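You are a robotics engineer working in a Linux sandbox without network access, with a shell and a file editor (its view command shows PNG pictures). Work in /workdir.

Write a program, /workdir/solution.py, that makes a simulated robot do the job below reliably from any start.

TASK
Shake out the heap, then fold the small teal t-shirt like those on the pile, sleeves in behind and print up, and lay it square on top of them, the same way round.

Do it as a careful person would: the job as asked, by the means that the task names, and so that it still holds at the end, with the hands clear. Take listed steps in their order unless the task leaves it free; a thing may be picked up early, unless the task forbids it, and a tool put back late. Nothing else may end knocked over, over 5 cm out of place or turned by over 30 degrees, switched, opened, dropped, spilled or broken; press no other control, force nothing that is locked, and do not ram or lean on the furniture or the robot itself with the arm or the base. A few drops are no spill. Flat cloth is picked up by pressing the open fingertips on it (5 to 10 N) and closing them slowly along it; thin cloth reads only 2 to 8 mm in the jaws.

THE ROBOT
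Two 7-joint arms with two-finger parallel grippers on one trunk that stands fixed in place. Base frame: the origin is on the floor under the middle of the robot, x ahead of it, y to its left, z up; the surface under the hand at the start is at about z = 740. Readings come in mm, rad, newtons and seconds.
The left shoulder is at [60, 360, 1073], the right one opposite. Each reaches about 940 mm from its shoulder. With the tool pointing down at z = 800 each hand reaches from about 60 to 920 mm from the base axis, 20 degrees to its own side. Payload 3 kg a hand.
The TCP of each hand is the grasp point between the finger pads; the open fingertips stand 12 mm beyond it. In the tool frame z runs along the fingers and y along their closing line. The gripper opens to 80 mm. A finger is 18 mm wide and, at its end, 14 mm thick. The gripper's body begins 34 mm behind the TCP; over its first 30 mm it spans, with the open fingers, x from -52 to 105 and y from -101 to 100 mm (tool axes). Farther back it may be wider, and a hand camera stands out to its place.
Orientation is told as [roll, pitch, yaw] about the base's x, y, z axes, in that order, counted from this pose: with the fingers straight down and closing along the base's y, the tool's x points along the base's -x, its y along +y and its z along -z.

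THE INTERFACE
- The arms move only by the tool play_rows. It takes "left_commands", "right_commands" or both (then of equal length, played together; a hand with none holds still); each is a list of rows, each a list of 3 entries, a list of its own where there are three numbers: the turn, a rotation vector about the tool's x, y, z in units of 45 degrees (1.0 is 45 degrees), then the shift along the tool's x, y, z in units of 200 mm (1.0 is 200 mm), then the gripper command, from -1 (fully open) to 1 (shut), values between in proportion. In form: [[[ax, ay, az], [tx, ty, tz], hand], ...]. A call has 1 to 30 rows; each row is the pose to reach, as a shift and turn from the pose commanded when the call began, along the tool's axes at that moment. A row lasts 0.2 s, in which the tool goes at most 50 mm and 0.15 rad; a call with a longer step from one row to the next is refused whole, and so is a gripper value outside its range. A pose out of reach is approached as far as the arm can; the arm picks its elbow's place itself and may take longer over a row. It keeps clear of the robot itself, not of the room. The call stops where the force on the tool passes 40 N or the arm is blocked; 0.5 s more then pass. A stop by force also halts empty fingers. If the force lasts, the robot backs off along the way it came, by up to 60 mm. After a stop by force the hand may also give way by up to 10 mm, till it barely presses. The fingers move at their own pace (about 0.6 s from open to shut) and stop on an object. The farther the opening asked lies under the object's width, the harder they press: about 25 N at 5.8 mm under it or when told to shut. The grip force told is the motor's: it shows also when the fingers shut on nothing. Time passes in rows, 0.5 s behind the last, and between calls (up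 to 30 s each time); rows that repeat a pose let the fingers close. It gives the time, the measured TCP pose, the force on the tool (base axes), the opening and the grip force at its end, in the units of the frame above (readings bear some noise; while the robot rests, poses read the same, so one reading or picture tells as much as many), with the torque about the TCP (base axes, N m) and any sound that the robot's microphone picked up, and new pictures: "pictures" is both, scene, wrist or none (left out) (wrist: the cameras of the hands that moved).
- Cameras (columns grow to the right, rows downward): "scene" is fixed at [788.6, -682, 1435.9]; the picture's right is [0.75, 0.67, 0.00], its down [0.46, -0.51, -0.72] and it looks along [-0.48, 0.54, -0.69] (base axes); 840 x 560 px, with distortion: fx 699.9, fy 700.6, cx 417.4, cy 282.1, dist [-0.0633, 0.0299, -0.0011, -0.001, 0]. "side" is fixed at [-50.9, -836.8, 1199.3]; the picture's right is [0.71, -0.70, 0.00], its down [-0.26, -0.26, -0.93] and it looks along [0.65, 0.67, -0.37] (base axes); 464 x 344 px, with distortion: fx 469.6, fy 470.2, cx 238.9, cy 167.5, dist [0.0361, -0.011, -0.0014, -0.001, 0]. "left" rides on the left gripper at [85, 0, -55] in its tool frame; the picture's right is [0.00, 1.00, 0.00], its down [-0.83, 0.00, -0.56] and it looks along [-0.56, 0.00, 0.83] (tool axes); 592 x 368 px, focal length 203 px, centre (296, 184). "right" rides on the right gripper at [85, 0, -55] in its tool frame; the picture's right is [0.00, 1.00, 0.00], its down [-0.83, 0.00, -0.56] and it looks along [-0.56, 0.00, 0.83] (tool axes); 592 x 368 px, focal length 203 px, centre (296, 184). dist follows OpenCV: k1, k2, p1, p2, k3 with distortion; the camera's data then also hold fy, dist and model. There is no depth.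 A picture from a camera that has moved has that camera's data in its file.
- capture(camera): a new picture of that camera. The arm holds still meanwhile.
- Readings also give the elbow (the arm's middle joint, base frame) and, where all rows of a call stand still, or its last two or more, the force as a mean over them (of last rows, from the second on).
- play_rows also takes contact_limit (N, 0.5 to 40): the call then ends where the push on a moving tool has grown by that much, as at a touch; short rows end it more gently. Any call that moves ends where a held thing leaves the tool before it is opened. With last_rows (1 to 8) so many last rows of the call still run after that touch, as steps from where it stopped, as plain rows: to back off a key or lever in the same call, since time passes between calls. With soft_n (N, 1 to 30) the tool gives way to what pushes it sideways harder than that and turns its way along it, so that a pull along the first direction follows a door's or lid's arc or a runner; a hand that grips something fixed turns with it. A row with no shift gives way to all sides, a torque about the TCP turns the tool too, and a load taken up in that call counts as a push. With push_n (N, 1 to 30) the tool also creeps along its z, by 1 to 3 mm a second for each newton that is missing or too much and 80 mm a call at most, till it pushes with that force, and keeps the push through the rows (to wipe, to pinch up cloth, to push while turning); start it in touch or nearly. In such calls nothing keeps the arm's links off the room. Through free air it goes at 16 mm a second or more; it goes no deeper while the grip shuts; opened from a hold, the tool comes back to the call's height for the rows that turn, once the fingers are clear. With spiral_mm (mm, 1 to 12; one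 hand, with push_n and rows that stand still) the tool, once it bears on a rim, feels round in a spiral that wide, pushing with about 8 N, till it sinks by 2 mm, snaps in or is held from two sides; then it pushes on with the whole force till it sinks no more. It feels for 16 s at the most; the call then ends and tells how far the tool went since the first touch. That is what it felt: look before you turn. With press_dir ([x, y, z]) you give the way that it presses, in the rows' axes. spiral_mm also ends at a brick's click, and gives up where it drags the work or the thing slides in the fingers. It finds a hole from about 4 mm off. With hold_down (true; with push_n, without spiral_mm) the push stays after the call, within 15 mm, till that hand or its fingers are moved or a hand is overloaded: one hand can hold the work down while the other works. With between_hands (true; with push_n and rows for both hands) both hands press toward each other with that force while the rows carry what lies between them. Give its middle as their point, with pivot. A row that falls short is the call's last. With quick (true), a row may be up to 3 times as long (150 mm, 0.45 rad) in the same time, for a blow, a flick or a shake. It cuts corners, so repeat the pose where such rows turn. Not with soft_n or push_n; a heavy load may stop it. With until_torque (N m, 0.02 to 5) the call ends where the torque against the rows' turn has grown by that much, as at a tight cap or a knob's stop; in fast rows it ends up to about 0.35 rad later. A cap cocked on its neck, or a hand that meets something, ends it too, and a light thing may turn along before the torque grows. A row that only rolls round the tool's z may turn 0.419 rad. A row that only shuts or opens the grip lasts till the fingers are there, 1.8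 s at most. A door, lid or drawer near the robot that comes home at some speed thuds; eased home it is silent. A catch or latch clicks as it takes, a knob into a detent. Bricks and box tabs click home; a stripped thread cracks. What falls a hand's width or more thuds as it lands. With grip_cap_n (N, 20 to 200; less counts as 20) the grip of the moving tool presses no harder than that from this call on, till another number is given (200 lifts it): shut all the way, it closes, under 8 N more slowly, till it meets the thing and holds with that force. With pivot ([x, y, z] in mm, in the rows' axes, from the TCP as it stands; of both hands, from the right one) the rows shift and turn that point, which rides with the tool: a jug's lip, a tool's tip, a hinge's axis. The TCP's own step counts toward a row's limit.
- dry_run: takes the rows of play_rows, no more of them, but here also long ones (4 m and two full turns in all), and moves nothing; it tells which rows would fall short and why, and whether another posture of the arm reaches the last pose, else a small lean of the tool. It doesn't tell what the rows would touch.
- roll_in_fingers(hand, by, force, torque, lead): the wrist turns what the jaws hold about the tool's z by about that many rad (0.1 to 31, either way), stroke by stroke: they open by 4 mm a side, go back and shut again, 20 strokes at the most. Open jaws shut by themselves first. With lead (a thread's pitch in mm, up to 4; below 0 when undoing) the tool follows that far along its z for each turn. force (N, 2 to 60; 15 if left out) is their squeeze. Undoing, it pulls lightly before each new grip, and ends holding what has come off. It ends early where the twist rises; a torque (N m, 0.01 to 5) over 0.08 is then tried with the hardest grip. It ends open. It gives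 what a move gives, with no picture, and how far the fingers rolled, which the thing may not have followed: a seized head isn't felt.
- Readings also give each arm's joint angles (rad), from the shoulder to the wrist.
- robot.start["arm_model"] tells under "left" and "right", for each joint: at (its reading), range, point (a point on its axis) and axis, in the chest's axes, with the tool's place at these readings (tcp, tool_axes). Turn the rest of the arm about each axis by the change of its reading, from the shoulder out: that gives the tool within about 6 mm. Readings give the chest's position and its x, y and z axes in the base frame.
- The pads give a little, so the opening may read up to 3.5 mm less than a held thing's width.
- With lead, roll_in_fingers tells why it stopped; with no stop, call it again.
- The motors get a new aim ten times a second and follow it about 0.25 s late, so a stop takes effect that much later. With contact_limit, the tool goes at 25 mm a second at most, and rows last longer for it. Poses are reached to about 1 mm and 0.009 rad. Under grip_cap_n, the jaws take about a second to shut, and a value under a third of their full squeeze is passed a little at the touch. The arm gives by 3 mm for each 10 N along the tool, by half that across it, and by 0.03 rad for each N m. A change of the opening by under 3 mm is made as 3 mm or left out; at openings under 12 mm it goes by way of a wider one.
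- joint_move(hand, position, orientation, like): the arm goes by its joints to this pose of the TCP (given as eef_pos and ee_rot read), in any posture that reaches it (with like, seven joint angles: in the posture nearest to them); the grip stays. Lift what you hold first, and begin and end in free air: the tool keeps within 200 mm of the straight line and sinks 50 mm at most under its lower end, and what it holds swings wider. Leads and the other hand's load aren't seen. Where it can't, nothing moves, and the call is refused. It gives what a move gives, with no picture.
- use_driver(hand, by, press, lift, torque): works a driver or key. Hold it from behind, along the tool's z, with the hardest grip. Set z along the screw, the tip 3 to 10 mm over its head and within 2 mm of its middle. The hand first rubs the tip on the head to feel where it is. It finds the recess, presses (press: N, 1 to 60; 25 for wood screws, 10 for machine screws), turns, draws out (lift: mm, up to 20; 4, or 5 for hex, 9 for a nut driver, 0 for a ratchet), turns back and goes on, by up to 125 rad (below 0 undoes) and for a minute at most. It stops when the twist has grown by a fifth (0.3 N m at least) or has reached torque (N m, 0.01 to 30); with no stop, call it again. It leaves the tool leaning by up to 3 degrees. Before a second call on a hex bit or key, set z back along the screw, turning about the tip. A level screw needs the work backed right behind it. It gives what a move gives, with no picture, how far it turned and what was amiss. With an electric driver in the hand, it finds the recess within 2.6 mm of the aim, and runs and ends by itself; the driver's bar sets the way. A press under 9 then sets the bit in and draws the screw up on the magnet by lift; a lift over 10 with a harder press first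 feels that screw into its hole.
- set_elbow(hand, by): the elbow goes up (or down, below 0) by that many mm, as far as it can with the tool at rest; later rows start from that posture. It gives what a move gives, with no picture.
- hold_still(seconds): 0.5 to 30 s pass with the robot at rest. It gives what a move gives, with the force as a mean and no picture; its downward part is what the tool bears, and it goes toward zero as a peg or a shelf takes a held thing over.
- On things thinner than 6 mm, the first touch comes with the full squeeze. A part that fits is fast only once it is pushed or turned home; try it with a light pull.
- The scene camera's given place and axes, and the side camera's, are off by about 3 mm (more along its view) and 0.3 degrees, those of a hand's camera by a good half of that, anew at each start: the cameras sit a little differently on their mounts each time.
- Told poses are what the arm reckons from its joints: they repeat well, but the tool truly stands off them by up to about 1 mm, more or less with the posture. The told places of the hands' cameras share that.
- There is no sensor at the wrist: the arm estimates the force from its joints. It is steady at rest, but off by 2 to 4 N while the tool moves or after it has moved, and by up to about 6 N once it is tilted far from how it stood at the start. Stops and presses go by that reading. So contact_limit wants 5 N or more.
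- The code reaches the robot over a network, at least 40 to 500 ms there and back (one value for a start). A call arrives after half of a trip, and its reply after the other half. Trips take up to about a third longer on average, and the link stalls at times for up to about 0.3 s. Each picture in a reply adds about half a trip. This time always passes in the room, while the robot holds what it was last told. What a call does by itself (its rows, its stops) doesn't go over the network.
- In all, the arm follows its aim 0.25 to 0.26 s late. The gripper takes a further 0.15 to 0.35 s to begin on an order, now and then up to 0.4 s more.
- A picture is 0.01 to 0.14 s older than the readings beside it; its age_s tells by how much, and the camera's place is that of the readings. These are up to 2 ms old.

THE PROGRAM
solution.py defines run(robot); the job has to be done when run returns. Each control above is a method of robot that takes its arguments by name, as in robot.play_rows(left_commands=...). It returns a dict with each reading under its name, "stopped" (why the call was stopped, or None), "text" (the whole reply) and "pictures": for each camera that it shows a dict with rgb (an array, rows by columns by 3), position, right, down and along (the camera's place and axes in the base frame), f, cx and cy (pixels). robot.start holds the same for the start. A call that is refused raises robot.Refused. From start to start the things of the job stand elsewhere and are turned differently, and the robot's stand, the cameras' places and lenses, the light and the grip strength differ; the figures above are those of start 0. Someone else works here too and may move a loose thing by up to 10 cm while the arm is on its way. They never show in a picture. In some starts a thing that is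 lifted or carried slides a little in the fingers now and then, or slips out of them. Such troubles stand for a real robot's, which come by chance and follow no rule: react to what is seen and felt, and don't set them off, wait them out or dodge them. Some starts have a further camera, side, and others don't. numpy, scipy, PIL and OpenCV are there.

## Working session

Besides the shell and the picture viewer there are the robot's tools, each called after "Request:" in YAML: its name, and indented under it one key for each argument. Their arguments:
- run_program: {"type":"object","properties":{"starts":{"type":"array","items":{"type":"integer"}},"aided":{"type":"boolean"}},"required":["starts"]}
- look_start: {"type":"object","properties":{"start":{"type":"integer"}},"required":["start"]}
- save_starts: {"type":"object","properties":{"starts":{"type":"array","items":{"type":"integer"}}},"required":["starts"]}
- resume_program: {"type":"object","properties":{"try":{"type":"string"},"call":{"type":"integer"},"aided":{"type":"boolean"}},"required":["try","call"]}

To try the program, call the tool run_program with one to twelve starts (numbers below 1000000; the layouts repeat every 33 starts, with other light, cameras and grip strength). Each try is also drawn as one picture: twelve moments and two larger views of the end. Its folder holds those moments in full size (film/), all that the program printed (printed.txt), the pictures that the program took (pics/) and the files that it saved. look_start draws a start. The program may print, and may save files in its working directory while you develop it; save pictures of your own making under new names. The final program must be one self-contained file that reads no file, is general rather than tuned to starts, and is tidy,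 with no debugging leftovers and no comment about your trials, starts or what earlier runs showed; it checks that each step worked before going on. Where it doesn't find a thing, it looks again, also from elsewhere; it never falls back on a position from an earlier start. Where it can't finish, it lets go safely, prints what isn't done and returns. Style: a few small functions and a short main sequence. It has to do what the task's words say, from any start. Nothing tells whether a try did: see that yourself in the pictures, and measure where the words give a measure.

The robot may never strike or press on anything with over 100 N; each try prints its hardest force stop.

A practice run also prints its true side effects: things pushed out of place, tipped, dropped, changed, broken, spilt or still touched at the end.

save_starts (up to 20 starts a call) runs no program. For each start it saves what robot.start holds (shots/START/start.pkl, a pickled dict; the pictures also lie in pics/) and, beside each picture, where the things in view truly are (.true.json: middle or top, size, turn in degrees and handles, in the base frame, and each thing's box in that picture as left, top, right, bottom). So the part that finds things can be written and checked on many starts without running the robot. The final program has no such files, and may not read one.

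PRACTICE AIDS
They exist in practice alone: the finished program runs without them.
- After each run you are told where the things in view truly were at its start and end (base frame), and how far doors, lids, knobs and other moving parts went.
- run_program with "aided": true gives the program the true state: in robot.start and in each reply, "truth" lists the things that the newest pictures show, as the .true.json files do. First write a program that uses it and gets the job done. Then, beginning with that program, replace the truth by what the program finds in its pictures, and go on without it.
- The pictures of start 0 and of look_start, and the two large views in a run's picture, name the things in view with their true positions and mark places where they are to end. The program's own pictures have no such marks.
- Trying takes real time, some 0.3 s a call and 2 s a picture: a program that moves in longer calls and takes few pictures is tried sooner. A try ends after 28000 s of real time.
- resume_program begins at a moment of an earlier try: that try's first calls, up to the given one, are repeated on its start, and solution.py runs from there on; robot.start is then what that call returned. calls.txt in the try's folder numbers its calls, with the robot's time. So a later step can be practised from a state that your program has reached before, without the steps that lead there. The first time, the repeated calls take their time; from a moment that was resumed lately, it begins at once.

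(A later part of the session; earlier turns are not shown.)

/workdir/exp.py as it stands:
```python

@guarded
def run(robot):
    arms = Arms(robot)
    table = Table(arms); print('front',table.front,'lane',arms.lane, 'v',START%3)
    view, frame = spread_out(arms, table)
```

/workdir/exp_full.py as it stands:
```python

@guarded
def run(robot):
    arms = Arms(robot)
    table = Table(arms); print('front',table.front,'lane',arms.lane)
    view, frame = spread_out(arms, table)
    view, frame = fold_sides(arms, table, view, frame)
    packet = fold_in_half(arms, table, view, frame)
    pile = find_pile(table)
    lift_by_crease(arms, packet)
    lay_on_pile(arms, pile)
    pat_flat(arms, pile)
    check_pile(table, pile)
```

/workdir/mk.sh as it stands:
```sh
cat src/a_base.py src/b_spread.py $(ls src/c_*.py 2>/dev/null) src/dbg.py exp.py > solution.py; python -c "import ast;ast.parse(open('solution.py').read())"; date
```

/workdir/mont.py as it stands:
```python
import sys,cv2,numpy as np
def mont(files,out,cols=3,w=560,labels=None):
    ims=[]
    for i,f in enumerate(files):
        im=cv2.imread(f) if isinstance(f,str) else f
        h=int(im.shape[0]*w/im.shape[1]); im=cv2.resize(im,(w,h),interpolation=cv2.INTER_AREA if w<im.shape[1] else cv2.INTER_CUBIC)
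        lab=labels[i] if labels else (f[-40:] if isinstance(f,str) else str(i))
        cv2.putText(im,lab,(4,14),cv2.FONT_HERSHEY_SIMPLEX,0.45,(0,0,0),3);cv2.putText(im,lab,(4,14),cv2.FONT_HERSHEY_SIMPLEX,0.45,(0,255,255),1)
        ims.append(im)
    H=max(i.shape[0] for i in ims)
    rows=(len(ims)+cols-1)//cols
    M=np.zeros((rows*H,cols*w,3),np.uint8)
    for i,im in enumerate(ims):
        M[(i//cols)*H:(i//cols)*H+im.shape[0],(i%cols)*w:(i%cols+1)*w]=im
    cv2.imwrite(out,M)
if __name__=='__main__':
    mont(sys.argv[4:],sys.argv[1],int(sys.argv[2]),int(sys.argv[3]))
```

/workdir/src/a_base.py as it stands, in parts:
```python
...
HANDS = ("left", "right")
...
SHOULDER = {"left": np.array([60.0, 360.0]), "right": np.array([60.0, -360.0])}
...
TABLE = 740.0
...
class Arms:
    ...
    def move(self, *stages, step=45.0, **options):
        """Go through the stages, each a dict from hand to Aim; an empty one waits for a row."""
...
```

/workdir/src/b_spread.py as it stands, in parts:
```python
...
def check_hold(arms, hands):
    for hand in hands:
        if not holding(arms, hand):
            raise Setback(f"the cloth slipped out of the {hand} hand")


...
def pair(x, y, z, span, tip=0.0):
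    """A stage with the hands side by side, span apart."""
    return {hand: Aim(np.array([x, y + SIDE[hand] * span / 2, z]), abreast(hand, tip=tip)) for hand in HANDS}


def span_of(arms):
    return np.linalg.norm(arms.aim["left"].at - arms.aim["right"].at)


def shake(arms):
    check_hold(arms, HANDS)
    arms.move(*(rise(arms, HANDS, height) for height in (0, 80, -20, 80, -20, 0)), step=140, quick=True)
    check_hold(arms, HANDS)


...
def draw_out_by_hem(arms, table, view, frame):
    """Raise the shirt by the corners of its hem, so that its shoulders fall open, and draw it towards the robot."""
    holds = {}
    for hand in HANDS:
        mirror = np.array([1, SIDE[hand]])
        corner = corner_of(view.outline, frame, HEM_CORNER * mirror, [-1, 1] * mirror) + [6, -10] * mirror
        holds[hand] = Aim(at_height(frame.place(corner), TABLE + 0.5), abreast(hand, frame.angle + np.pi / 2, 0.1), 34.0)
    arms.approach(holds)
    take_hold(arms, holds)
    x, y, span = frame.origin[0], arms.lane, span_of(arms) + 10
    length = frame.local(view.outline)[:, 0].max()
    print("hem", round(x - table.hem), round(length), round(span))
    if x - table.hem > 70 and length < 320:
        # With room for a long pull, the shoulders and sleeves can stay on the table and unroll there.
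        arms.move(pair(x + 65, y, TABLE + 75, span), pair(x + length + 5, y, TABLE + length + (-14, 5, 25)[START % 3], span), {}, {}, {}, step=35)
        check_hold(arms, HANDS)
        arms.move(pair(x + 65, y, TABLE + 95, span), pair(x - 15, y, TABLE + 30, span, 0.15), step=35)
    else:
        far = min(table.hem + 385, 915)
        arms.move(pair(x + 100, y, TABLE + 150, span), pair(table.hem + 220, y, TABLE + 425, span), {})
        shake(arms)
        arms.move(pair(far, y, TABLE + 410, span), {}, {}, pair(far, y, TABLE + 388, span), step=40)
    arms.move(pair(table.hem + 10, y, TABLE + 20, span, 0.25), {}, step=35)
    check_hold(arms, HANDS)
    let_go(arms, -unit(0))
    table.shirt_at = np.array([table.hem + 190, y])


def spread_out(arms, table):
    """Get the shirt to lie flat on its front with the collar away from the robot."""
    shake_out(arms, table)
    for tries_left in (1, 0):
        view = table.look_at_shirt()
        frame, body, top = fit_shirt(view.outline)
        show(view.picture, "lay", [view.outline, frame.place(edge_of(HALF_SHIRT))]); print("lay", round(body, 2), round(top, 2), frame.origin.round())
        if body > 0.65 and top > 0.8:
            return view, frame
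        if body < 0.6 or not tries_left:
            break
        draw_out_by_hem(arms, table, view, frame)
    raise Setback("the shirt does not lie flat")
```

Request:
run_program:
  starts: [111,114,115,122,117,118,120,121,125,126,127,128]
  aided: true

```text
start 111: the program ran to its end; ended at 90 s after 40 calls; force stops 0; side effects: none; picture: runs/071_start111/film.png
truly, at the start (base frame, mm): small teal t-shirt middle [616.0, -64.0, 774.0], its own corners (two of the hem, then the upper outer ends) [[711.0, -25.0, 743.0], [618.0, -28.0, 741.0], [542.0, 3.0, 744.0], [656.0, -157.0, 741.0]], the middle of its top edge [524.0, -111.0, 751.0], 23% lying open; folded teal t-shirt middle [583.0, -328.0, 774.0], turned -110.0 degrees; folded teal t-shirt middle [586.0, -325.0, 754.0], turned -113.0 degrees; shirt board middle [589.0, -326.0, 742.0], turned -111.0 degrees
truly, at the end (base frame, mm): small teal t-shirt middle [554.0, 95.0, 744.0], its own corners (two of the hem, then the upper outer ends) [[363.0, -53.0, 743.0], [360.0, 238.0, 743.0], [649.0, 314.0, 744.0], [625.0, -116.0, 744.0]], the middle of its top edge [723.0, 94.0, 742.0], 95% lying open; folded teal t-shirt middle [583.0, -328.0, 774.0], turned -110.0 degrees; folded teal t-shirt middle [586.0, -325.0, 754.0], turned -113.0 degrees; shirt board middle [589.0, -326.0, 742.0], turned -111.0 degrees
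[3] z856 front 331.0 lane 95.0 v 0
[14] z855 grip 2.3 2.0; span 428 [2.3, 2.0]
[27] z768 lay 1.0 0.0 [472.  82.]
grip 2.6 3.2; hem 106 282 278
[40] z764 lay 1.0 1.0 [357.  96.]

start 114: the program ran to its end; ended at 85 s after 42 calls; force stops 0; side effects: none; picture: runs/071_start114/film.png
truly, at the start (base frame, mm): small teal t-shirt middle [447.0, -481.0, 774.0], its own corners (two of the hem, then the upper outer ends) [[530.0, -422.0, 743.0], [441.0, -446.0, 741.0], [360.0, -432.0, 744.0], [507.0, -563.0, 741.0]], the middle of its top edge [368.0, -548.0, 751.0], 23% lying open; folded teal t-shirt middle [460.0, -734.0, 774.0], turned -94.0 degrees; folded teal t-shirt middle [465.0, -729.0, 754.0], turned -97.0 degrees; shirt board middle [465.0, -730.0, 742.0], turned -96.0 degrees
truly, at the end (base frame, mm): small teal t-shirt middle [470.0, -89.0, 744.0], its own corners (two of the hem, then the upper outer ends) [[281.0, -240.0, 742.0], [283.0, 43.0, 750.0], [566.0, 132.0, 749.0], [566.0, -302.0, 753.0]], the middle of its top edge [610.0, -95.0, 745.0], 92% lying open; folded teal t-shirt middle [460.0, -734.0, 774.0], turned -94.0 degrees; folded teal t-shirt middle [465.0, -729.0, 754.0], turned -97.0 degrees; shirt board middle [465.0, -730.0, 742.0], turned -96.0 degrees; wooden greeting tag middle [774.0, 65.0, 769.0], turned -90.0 degrees
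[4] z856 front 231.0 lane -91.0 v 0
grip 2.6 2.6; span 431 [2.6, 2.6]
[29] z766 lay 1.0 0.0 [390. -95.]
grip 2.3 2.3; hem 110 282 275
[42] z770 lay 1.0 0.49 [275. -92.]
FAIL Setback('the shirt does not lie flat') ['spread_out'] call 42

start 115: the program ran to its end; ended at 77 s after 40 calls; force stops 0; side effects: none; picture: runs/071_start115/film.png
truly, at the start (base frame, mm): small teal t-shirt middle [737.0, -220.0, 774.0], its own corners (two of the hem, then the upper outer ends) [[824.0, -166.0, 743.0], [733.0, -185.0, 741.0], [653.0, -166.0, 744.0], [793.0, -305.0, 741.0]], the middle of its top edge [655.0, -282.0, 751.0], 23% lying open; folded teal t-shirt middle [700.0, -492.0, 774.0], turned -66.0 degrees; folded teal t-shirt middle [701.0, -482.0, 754.0], turned -68.0 degrees; shirt board middle [703.0, -487.0, 742.0], turned -67.0 degrees
truly, at the end (base frame, mm): small teal t-shirt middle [683.0, -1.0, 744.0], its own corners (two of the hem, then the upper outer ends) [[489.0, -144.0, 742.0], [497.0, 144.0, 746.0], [785.0, 216.0, 748.0], [757.0, -215.0, 752.0]], the middle of its top edge [858.0, -6.0, 742.0], 96% lying open; folded teal t-shirt middle [700.0, -492.0, 774.0], turned -66.0 degrees; folded teal t-shirt middle [701.0, -482.0, 754.0], turned -68.0 degrees; shirt board middle [703.0, -487.0, 742.0], turned -67.0 degrees
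[3] z856 front 476.0 lane 0.0 v 1
[14] z855 grip 2.6 1.9; span 428 [2.6, 1.9]
[27] z765 lay 0.99 0.0 [614. -14.]
grip 2.6 3.2; hem 118 279 272
[40] z761 lay 1.0 1.0 [484.   8.]

start 122: the program ran to its end; ended at 86 s after 40 calls; force stops 0; side effects: none; picture: runs/071_start122/film.png
truly, at the start (base frame, mm): small teal t-shirt middle [511.0, -203.0, 774.0], its own corners (two of the hem, then the upper outer ends) [[607.0, -169.0, 743.0], [514.0, -168.0, 741.0], [440.0, -133.0, 744.0], [546.0, -298.0, 741.0]], the middle of its top edge [417.0, -246.0, 751.0], 23% lying open; folded teal t-shirt middle [390.0, -425.0, 774.0], turned -88.0 degrees; folded teal t-shirt middle [396.0, -419.0, 754.0], turned -91.0 degrees; gift tray middle [872.0, 115.0, 755.0], turned -90.0 degrees; shirt board middle [395.0, -421.0, 742.0], turned -89.0 degrees; cream basket middle [882.0, -195.0, 785.0], turned -90.0 degrees; long-stemmed paper rose middle [957.0, 305.0, 799.0], turned -90.0 degrees; wooden greeting tag middle [774.0, 365.0, 769.0], turned -90.0 degrees
truly, at the end (base frame, mm): small teal t-shirt middle [476.0, 3.0, 744.0], its own corners (two of the hem, then the upper outer ends) [[281.0, -147.0, 747.0], [284.0, 141.0, 753.0], [543.0, 200.0, 741.0], [572.0, -217.0, 749.0]], the middle of its top edge [652.0, 8.0, 742.0], 95% lying open; folded teal t-shirt middle [390.0, -425.0, 774.0], turned -88.0 degrees; folded teal t-shirt middle [396.0, -419.0, 754.0], turned -91.0 degrees; shirt board middle [395.0, -421.0, 742.0], turned -89.0 degrees
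[3] z856 front 230.0 lane 0.0 v 2
grip 2.6 2.8; span 430 [2.6, 2.8]
[27] z765 lay 1.0 0.0 [386. -12.]
grip 2.4 2.2; hem 106 286 271
[40] z770 lay 1.0 1.0 [277.   3.]

start 117: the program ran to its end; ended at 72 s after 37 calls; force stops 0; side effects: eid tee is still touched; picture: runs/071_start117/film.png
truly, at the start (base frame, mm): small teal t-shirt middle [693.0, -97.0, 774.0], its own corners (two of the hem, then the upper outer ends) [[789.0, -63.0, 743.0], [696.0, -62.0, 741.0], [622.0, -27.0, 744.0], [729.0, -192.0, 741.0]], the middle of its top edge [599.0, -140.0, 751.0], 23% lying open; folded teal t-shirt middle [819.0, -377.0, 774.0], turned -105.0 degrees
truly, at the end (base frame, mm): small teal t-shirt middle [909.0, 43.0, 959.0], its own corners (two of the hem, then the upper outer ends) [[890.0, -109.0, 1145.0], [922.0, 190.0, 1139.0], [907.0, 198.0, 838.0], [854.0, -100.0, 857.0]], the middle of its top edge [926.0, 41.0, 786.0], 12% lying open
[4] z856 front 523.0 lane 44.0 v 0
grip 3.1 2.5; span 428 [3.1, 2.5]
[29] z765 lay 1.0 0.0 [607.  34.]
grip 2.5 2.5; hem 69 291 272
  [37] right hand out of reach, approached as far as the arm can row 4 (row 4: the arm is stretched; short by 28.0 mm and 0.052 rad)
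FAIL Setback('a hand did not get where it should') ['spread_out', 'draw_out_by_hem', 'move'] call 37

start 118: the program ran to its end; ended at 93 s after 40 calls; force stops 0; side effects: none; picture: runs/071_start118/film.png
truly, at the start (base frame, mm): small teal t-shirt middle [644.0, -130.0, 774.0], its own corners (two of the hem, then the upper outer ends) [[735.0, -84.0, 743.0], [643.0, -95.0, 741.0], [565.0, -70.0, 744.0], [692.0, -219.0, 741.0]], the middle of its top edge [557.0, -185.0, 751.0], 23% lying open; folded teal t-shirt middle [611.0, -417.0, 774.0], turned -120.0 degrees; folded teal t-shirt middle [612.0, -413.0, 754.0], turned -122.0 degrees; shirt board middle [617.0, -417.0, 742.0], turned -121.0 degrees
truly, at the end (base frame, mm): small teal t-shirt middle [604.0, 14.0, 743.0], its own corners (two of the hem, then the upper outer ends) [[420.0, -125.0, 746.0], [414.0, 141.0, 748.0], [698.0, 240.0, 746.0], [696.0, -200.0, 743.0]], the middle of its top edge [781.0, 17.0, 742.0], 97% lying open; folded teal t-shirt middle [611.0, -417.0, 774.0], turned -120.0 degrees; folded teal t-shirt middle [612.0, -413.0, 754.0], turned -122.0 degrees; shirt board middle [617.0, -417.0, 742.0], turned -121.0 degrees
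[3] z856 front 380.0 lane 13.0 v 1
[14] z855 grip 2.4 2.0; span 427 [2.4, 2.0]
[27] z765 lay 1.0 0.0 [525.  -2.]
grip 2.8 2.4; hem 113 284 269
[40] z757 lay 0.99 1.0 [406.  10.]

start 120: the program ran to its end; ended at 81 s after 40 calls; force stops 0; side effects: none; picture: runs/071_start120/film.png
truly, at the start (base frame, mm): small teal t-shirt middle [508.0, -84.0, 774.0], its own corners (two of the hem, then the upper outer ends) [[595.0, -30.0, 743.0], [504.0, -49.0, 741.0], [424.0, -31.0, 744.0], [564.0, -169.0, 741.0]], the middle of its top edge [426.0, -146.0, 751.0], 23% lying open; folded teal t-shirt middle [575.0, -337.0, 774.0], turned -94.0 degrees; folded teal t-shirt middle [581.0, -332.0, 754.0], turned -96.0 degrees; shirt board middle [581.0, -334.0, 742.0], turned -95.0 degrees
truly, at the end (base frame, mm): small teal t-shirt middle [554.0, 80.0, 744.0], its own corners (two of the hem, then the upper outer ends) [[363.0, -65.0, 745.0], [363.0, 222.0, 743.0], [652.0, 300.0, 750.0], [630.0, -132.0, 744.0]], the middle of its top edge [708.0, 80.0, 742.0], 92% lying open; folded teal t-shirt middle [575.0, -337.0, 774.0], turned -94.0 degrees; folded teal t-shirt middle [581.0, -332.0, 754.0], turned -96.0 degrees; shirt board middle [581.0, -334.0, 742.0], turned -95.0 degrees
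[3] z856 front 331.0 lane 78.0 v 0
[14] z855 grip 2.3 2.1; span 429 [2.3, 2.1]
[27] z768 lay 1.0 0.0 [477.  67.]
grip 2.3 2.6; hem 111 278 274
[40] z767 lay 1.0 0.51 [359.  74.]
FAIL Setback('the shirt does not lie flat') ['spread_out'] call 40

start 121: the program ran to its end; ended at 94 s after 42 calls; force stops 0; side effects: none; picture: runs/071_start121/film.png
truly, at the start (base frame, mm): small teal t-shirt middle [505.0, -82.0, 774.0], its own corners (two of the hem, then the upper outer ends) [[589.0, -25.0, 743.0], [499.0, -47.0, 741.0], [418.0, -32.0, 744.0], [564.0, -165.0, 741.0]], the middle of its top edge [425.0, -147.0, 751.0], 23% lying open; folded teal t-shirt middle [510.0, -351.0, 774.0], turned -104.0 degrees; folded teal t-shirt middle [514.0, -348.0, 754.0], turned -106.0 degrees; shirt board middle [516.0, -349.0, 742.0], turned -105.0 degrees; flowered tea towel middle [804.0, -441.0, 760.0], its own corners [[924.0, -444.0, 741.0], [842.0, -389.0, 741.0], [687.0, -489.0, 741.0], [773.0, -388.0, 769.0]], 17% lying open
truly, at the end (base frame, mm): small teal t-shirt middle [470.0, 69.0, 743.0], its own corners (two of the hem, then the upper outer ends) [[277.0, -71.0, 748.0], [280.0, 213.0, 751.0], [564.0, 286.0, 744.0], [540.0, -142.0, 746.0]], the middle of its top edge [645.0, 68.0, 742.0], 96% lying open; folded teal t-shirt middle [510.0, -351.0, 774.0], turned -104.0 degrees; folded teal t-shirt middle [514.0, -348.0, 754.0], turned -106.0 degrees; shirt board middle [516.0, -349.0, 742.0], turned -105.0 degrees
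[4] z856 front 234.0 lane 68.0 v 1
[16] z855 grip 2.2 2.0; span 429 [2.2, 2.0]
[29] z766 lay 0.99 0.0 [391.  50.]
grip 2.7 2.7; hem 108 272 266
[42] z764 lay 1.0 1.0 [272.  69.]

start 125: the program ran to its end; ended at 90 s after 40 calls; force stops 0; side effects: none; picture: runs/071_start125/film.png
truly, at the start (base frame, mm): small teal t-shirt middle [528.0, -339.0, 774.0], its own corners (two of the hem, then the upper outer ends) [[626.0, -311.0, 743.0], [534.0, -304.0, 741.0], [462.0, -264.0, 744.0], [558.0, -436.0, 741.0]], the middle of its top edge [432.0, -376.0, 751.0], 23% lying open; folded teal t-shirt middle [480.0, -607.0, 774.0], turned -57.0 degrees; folded teal t-shirt middle [480.0, -602.0, 754.0], turned -59.0 degrees; shirt board middle [482.0, -601.0, 742.0], turned -58.0 degrees
truly, at the end (base frame, mm): small teal t-shirt middle [516.0, 5.0, 743.0], its own corners (two of the hem, then the upper outer ends) [[314.0, -143.0, 743.0], [319.0, 150.0, 745.0], [616.0, 229.0, 746.0], [603.0, -211.0, 744.0]], the middle of its top edge [694.0, 5.0, 742.0], 98% lying open; folded teal t-shirt middle [480.0, -607.0, 774.0], turned -57.0 degrees; folded teal t-shirt middle [480.0, -602.0, 754.0], turned -59.0 degrees; shirt board middle [482.0, -601.0, 742.0], turned -58.0 degrees
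[3] z856 front 279.0 lane 0.0 v 2
grip 2.7 2.4; span 428 [2.7, 2.4]
[27] z769 lay 1.0 0.0 [421.  -7.]
grip 2.0 1.9; hem 107 287 273
[40] z757 lay 1.0 1.0 [313.   7.]

start 126: the program ran to its end; ended at 91 s after 40 calls; force stops 0; side effects: none; picture: runs/071_start126/film.png
truly, at the start (base frame, mm): small teal t-shirt middle [470.0, -83.0, 774.0], its own corners (two of the hem, then the upper outer ends) [[571.0, -72.0, 743.0], [482.0, -50.0, 741.0], [417.0, 1.0, 744.0], [483.0, -184.0, 741.0]], the middle of its top edge [369.0, -104.0, 751.0], 23% lying open; folded teal t-shirt middle [425.0, -349.0, 774.0], turned -69.0 degrees; folded teal t-shirt middle [427.0, -338.0, 754.0], turned -72.0 degrees; shirt board middle [428.0, -343.0, 742.0], turned -70.0 degrees; gift tray middle [872.0, 215.0, 755.0], turned -90.0 degrees; wooden greeting tag middle [774.0, 465.0, 769.0], turned -90.0 degrees
truly, at the end (base frame, mm): small teal t-shirt middle [471.0, 84.0, 743.0], its own corners (two of the hem, then the upper outer ends) [[277.0, -62.0, 745.0], [279.0, 222.0, 746.0], [567.0, 308.0, 747.0], [561.0, -132.0, 747.0]], the middle of its top edge [647.0, 88.0, 742.0], 98% lying open; folded teal t-shirt middle [425.0, -349.0, 774.0], turned -69.0 degrees; folded teal t-shirt middle [427.0, -338.0, 754.0], turned -72.0 degrees; shirt board middle [428.0, -343.0, 742.0], turned -70.0 degrees
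[3] z856 front 232.0 lane 77.0 v 0
grip 3.1 3.1; span 430 [3.1, 3.1]
[27] z761 lay 1.0 0.0 [383.  62.]
grip 2.8 2.5; hem 101 283 267
[40] z755 lay 1.0 1.0 [271.  83.]

start 127: the program ran to its end; ended at 86 s after 40 calls; force stops 0; side effects: none; picture: runs/071_start127/film.png
truly, at the start (base frame, mm): small teal t-shirt middle [494.0, -58.0, 774.0], its own corners (two of the hem, then the upper outer ends) [[593.0, -34.0, 743.0], [501.0, -24.0, 741.0], [430.0, 19.0, 744.0], [520.0, -156.0, 741.0]], the middle of its top edge [396.0, -92.0, 751.0], 23% lying open; folded teal t-shirt middle [601.0, -353.0, 774.0], turned -73.0 degrees; folded teal t-shirt middle [604.0, -343.0, 754.0], turned -75.0 degrees; shirt board middle [605.0, -348.0, 742.0], turned -74.0 degrees; flowered tea towel middle [904.0, -441.0, 760.0], its own corners [[1024.0, -444.0, 741.0], [942.0, -389.0, 741.0], [787.0, -489.0, 741.0], [873.0, -388.0, 769.0]], 17% lying open
truly, at the end (base frame, mm): small teal t-shirt middle [560.0, 72.0, 743.0], its own corners (two of the hem, then the upper outer ends) [[366.0, -75.0, 746.0], [365.0, 209.0, 742.0], [644.0, 295.0, 745.0], [652.0, -143.0, 749.0]], the middle of its top edge [734.0, 79.0, 742.0], 97% lying open; folded teal t-shirt middle [601.0, -353.0, 774.0], turned -73.0 degrees; folded teal t-shirt middle [604.0, -343.0, 754.0], turned -75.0 degrees; shirt board middle [605.0, -348.0, 742.0], turned -74.0 degrees
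[3] z856 front 332.0 lane 68.0 v 1
grip 2.7 2.7; span 433 [2.7, 2.7]
[27] z764 lay 1.0 0.0 [486.  53.]
grip 2.6 2.6; hem 119 283 270
[40] z756 lay 1.0 1.0 [361.  68.]

start 128: the program ran to its end; ended at 91 s after 40 calls; force stops 0; side effects: none; picture: runs/071_start128/film.png
truly, at the start (base frame, mm): small teal t-shirt middle [540.0, -131.0, 774.0], its own corners (two of the hem, then the upper outer ends) [[634.0, -91.0, 743.0], [541.0, -95.0, 741.0], [465.0, -65.0, 744.0], [581.0, -224.0, 741.0]], the middle of its top edge [449.0, -179.0, 751.0], 23% lying open; folded teal t-shirt middle [493.0, -361.0, 774.0], turned -79.0 degrees; folded teal t-shirt middle [498.0, -352.0, 754.0], turned -81.0 degrees; shirt board middle [497.0, -357.0, 742.0], turned -80.0 degrees
truly, at the end (base frame, mm): small teal t-shirt middle [510.0, 62.0, 744.0], its own corners (two of the hem, then the upper outer ends) [[324.0, -76.0, 749.0], [320.0, 189.0, 747.0], [594.0, 279.0, 744.0], [575.0, -112.0, 743.0]], the middle of its top edge [681.0, 63.0, 742.0], 94% lying open; folded teal t-shirt middle [493.0, -361.0, 774.0], turned -79.0 degrees; folded teal t-shirt middle [498.0, -352.0, 754.0], turned -81.0 degrees; shirt board middle [497.0, -357.0, 742.0], turned -80.0 degrees
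[3] z856 front 283.0 lane 60.0 v 2
grip 2.6 2.3; span 429 [2.6, 2.3]
[27] z765 lay 1.0 0.0 [434.  48.]
grip 2.6 2.6; hem 116 286 263
[40] z775 lay 1.0 1.0 [316.  54.]
```

```bash
cd /workdir && python mont.py tmp/a.png 6 320 $(ls runs/071_*/d02*.jpg) $(ls runs/071_*/d03*.jpg)
```

```text
(no output)
```

View /workdir/tmp/a.png

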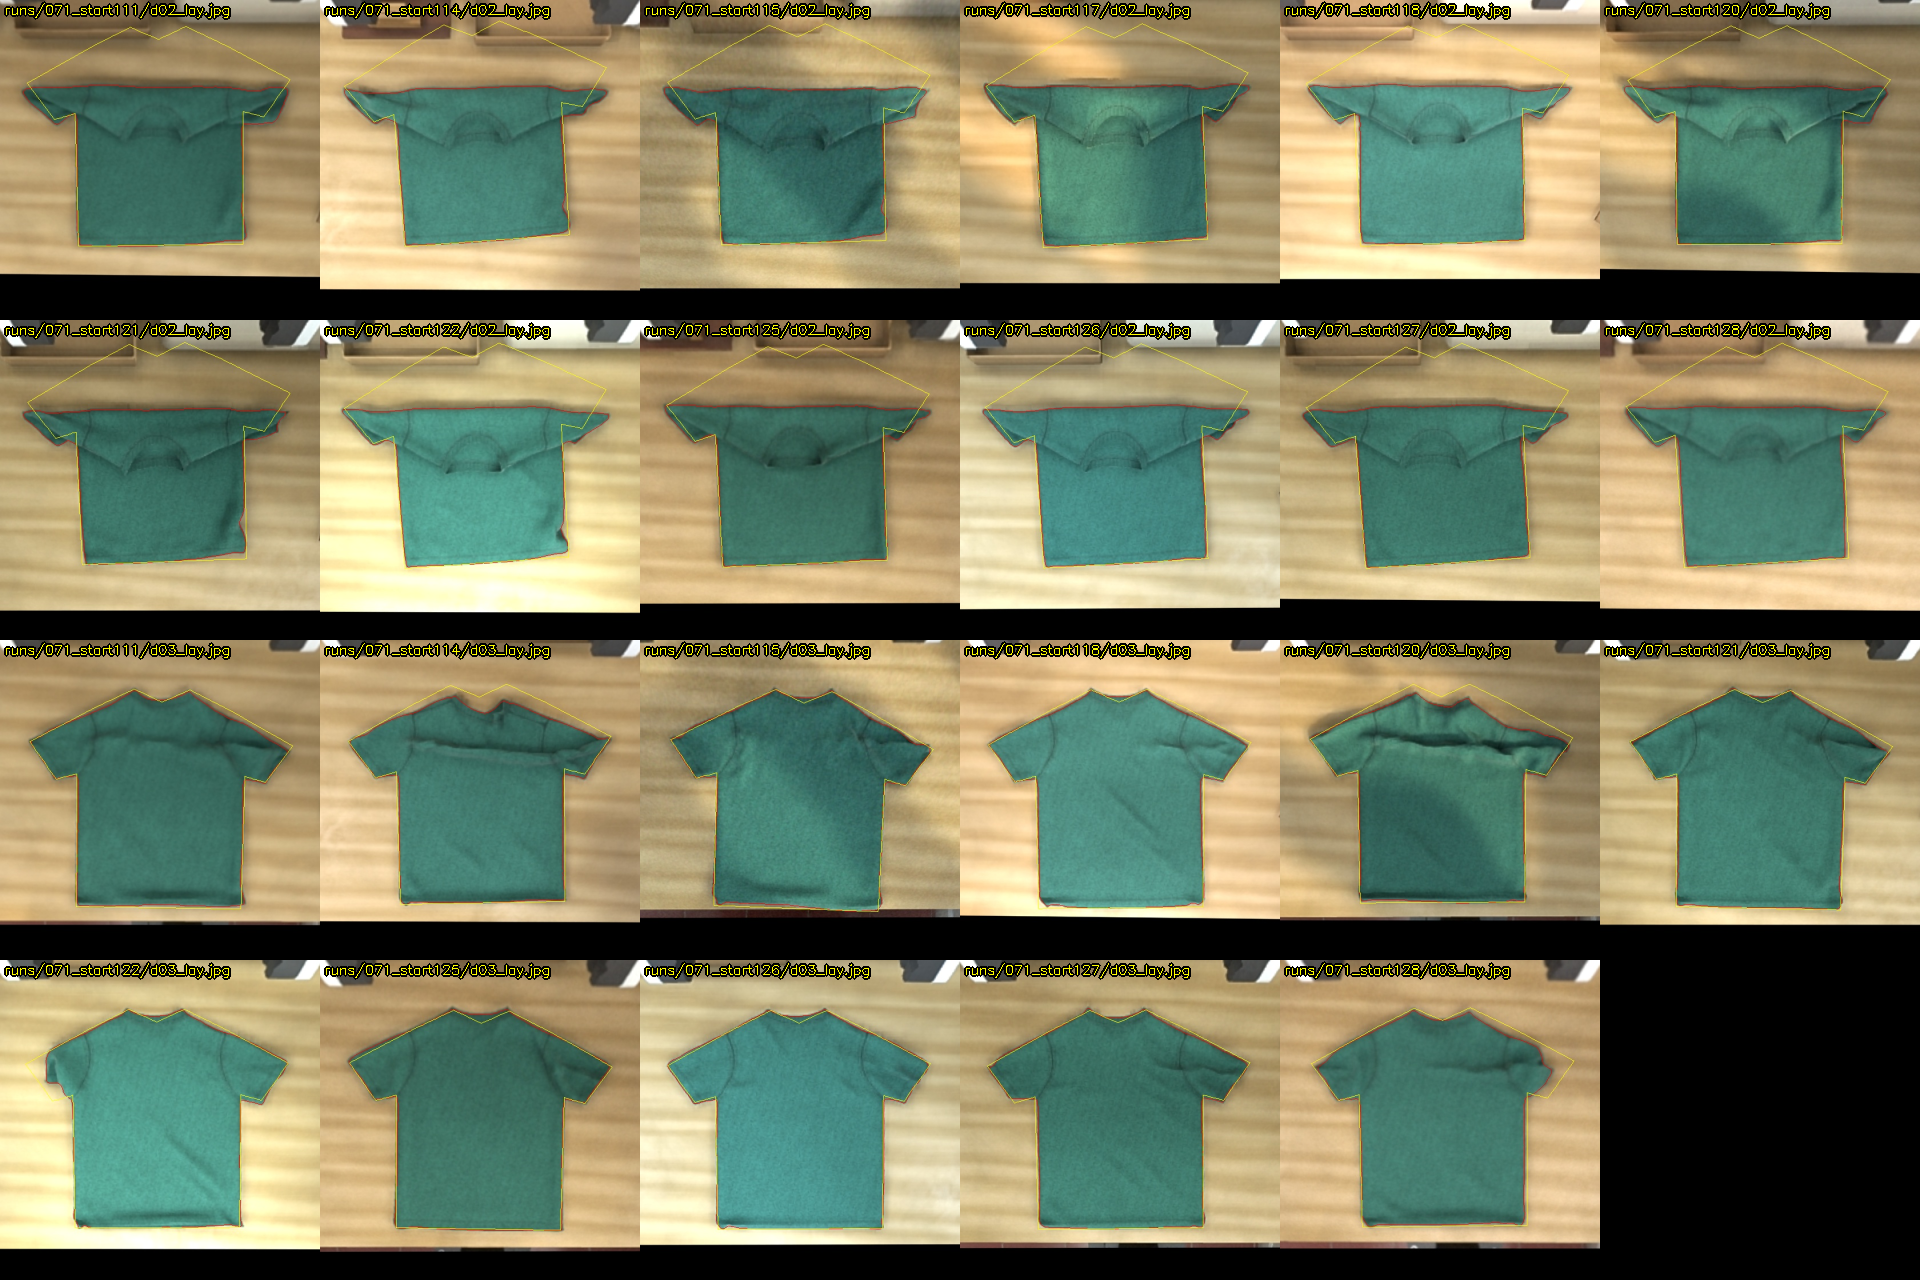

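```bash
cd /workdir && python - <<'E'
p='src/b_spread.py'; s=open(p).read()
s=s.replace("""def span_of(arms):""","""def farthest_x(y, span):
    \"\"\"How far ahead both hands reach when they stand side by side.\"\"\"
    return SHOULDER["left"][0] + np.sqrt(850 ** 2 - (SHOULDER["left"][1] - span / 2 + abs(y)) ** 2)


def span_of(arms):""")
old=s[s.index("    if x - table.hem > 70 and length < 320:"):s.index("        check_hold(arms, HANDS)\n        arms.move(pair(x + 65, y, TABLE + 95")]
s=s.replace(old,"""    if x - table.hem > 45 and length < 320:
        # With room for a pull, the shoulders and sleeves can stay on the table and unroll there.
        short = max(x + length + 5 - farthest_x(y, span), 0)
        arms.move(pair(x + 65, y, TABLE + 75, span),
                  pair(x + length + 5 - short, y, TABLE + np.sqrt((length + 6) ** 2 - short ** 2), span), {}, {}, {}, step=35)
""")
s=s.replace("far = min(table.hem + 385, 915)","far = min(table.hem + 385, farthest_x(y, span))")
s=s.replace("for tries_left in (1, 0):","for tries_left in (2, 1, 0):")
open(p,'w').write(s)
E
cp exp_full.py exp.py; sh mk.sh
```

```text
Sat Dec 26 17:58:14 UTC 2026
```

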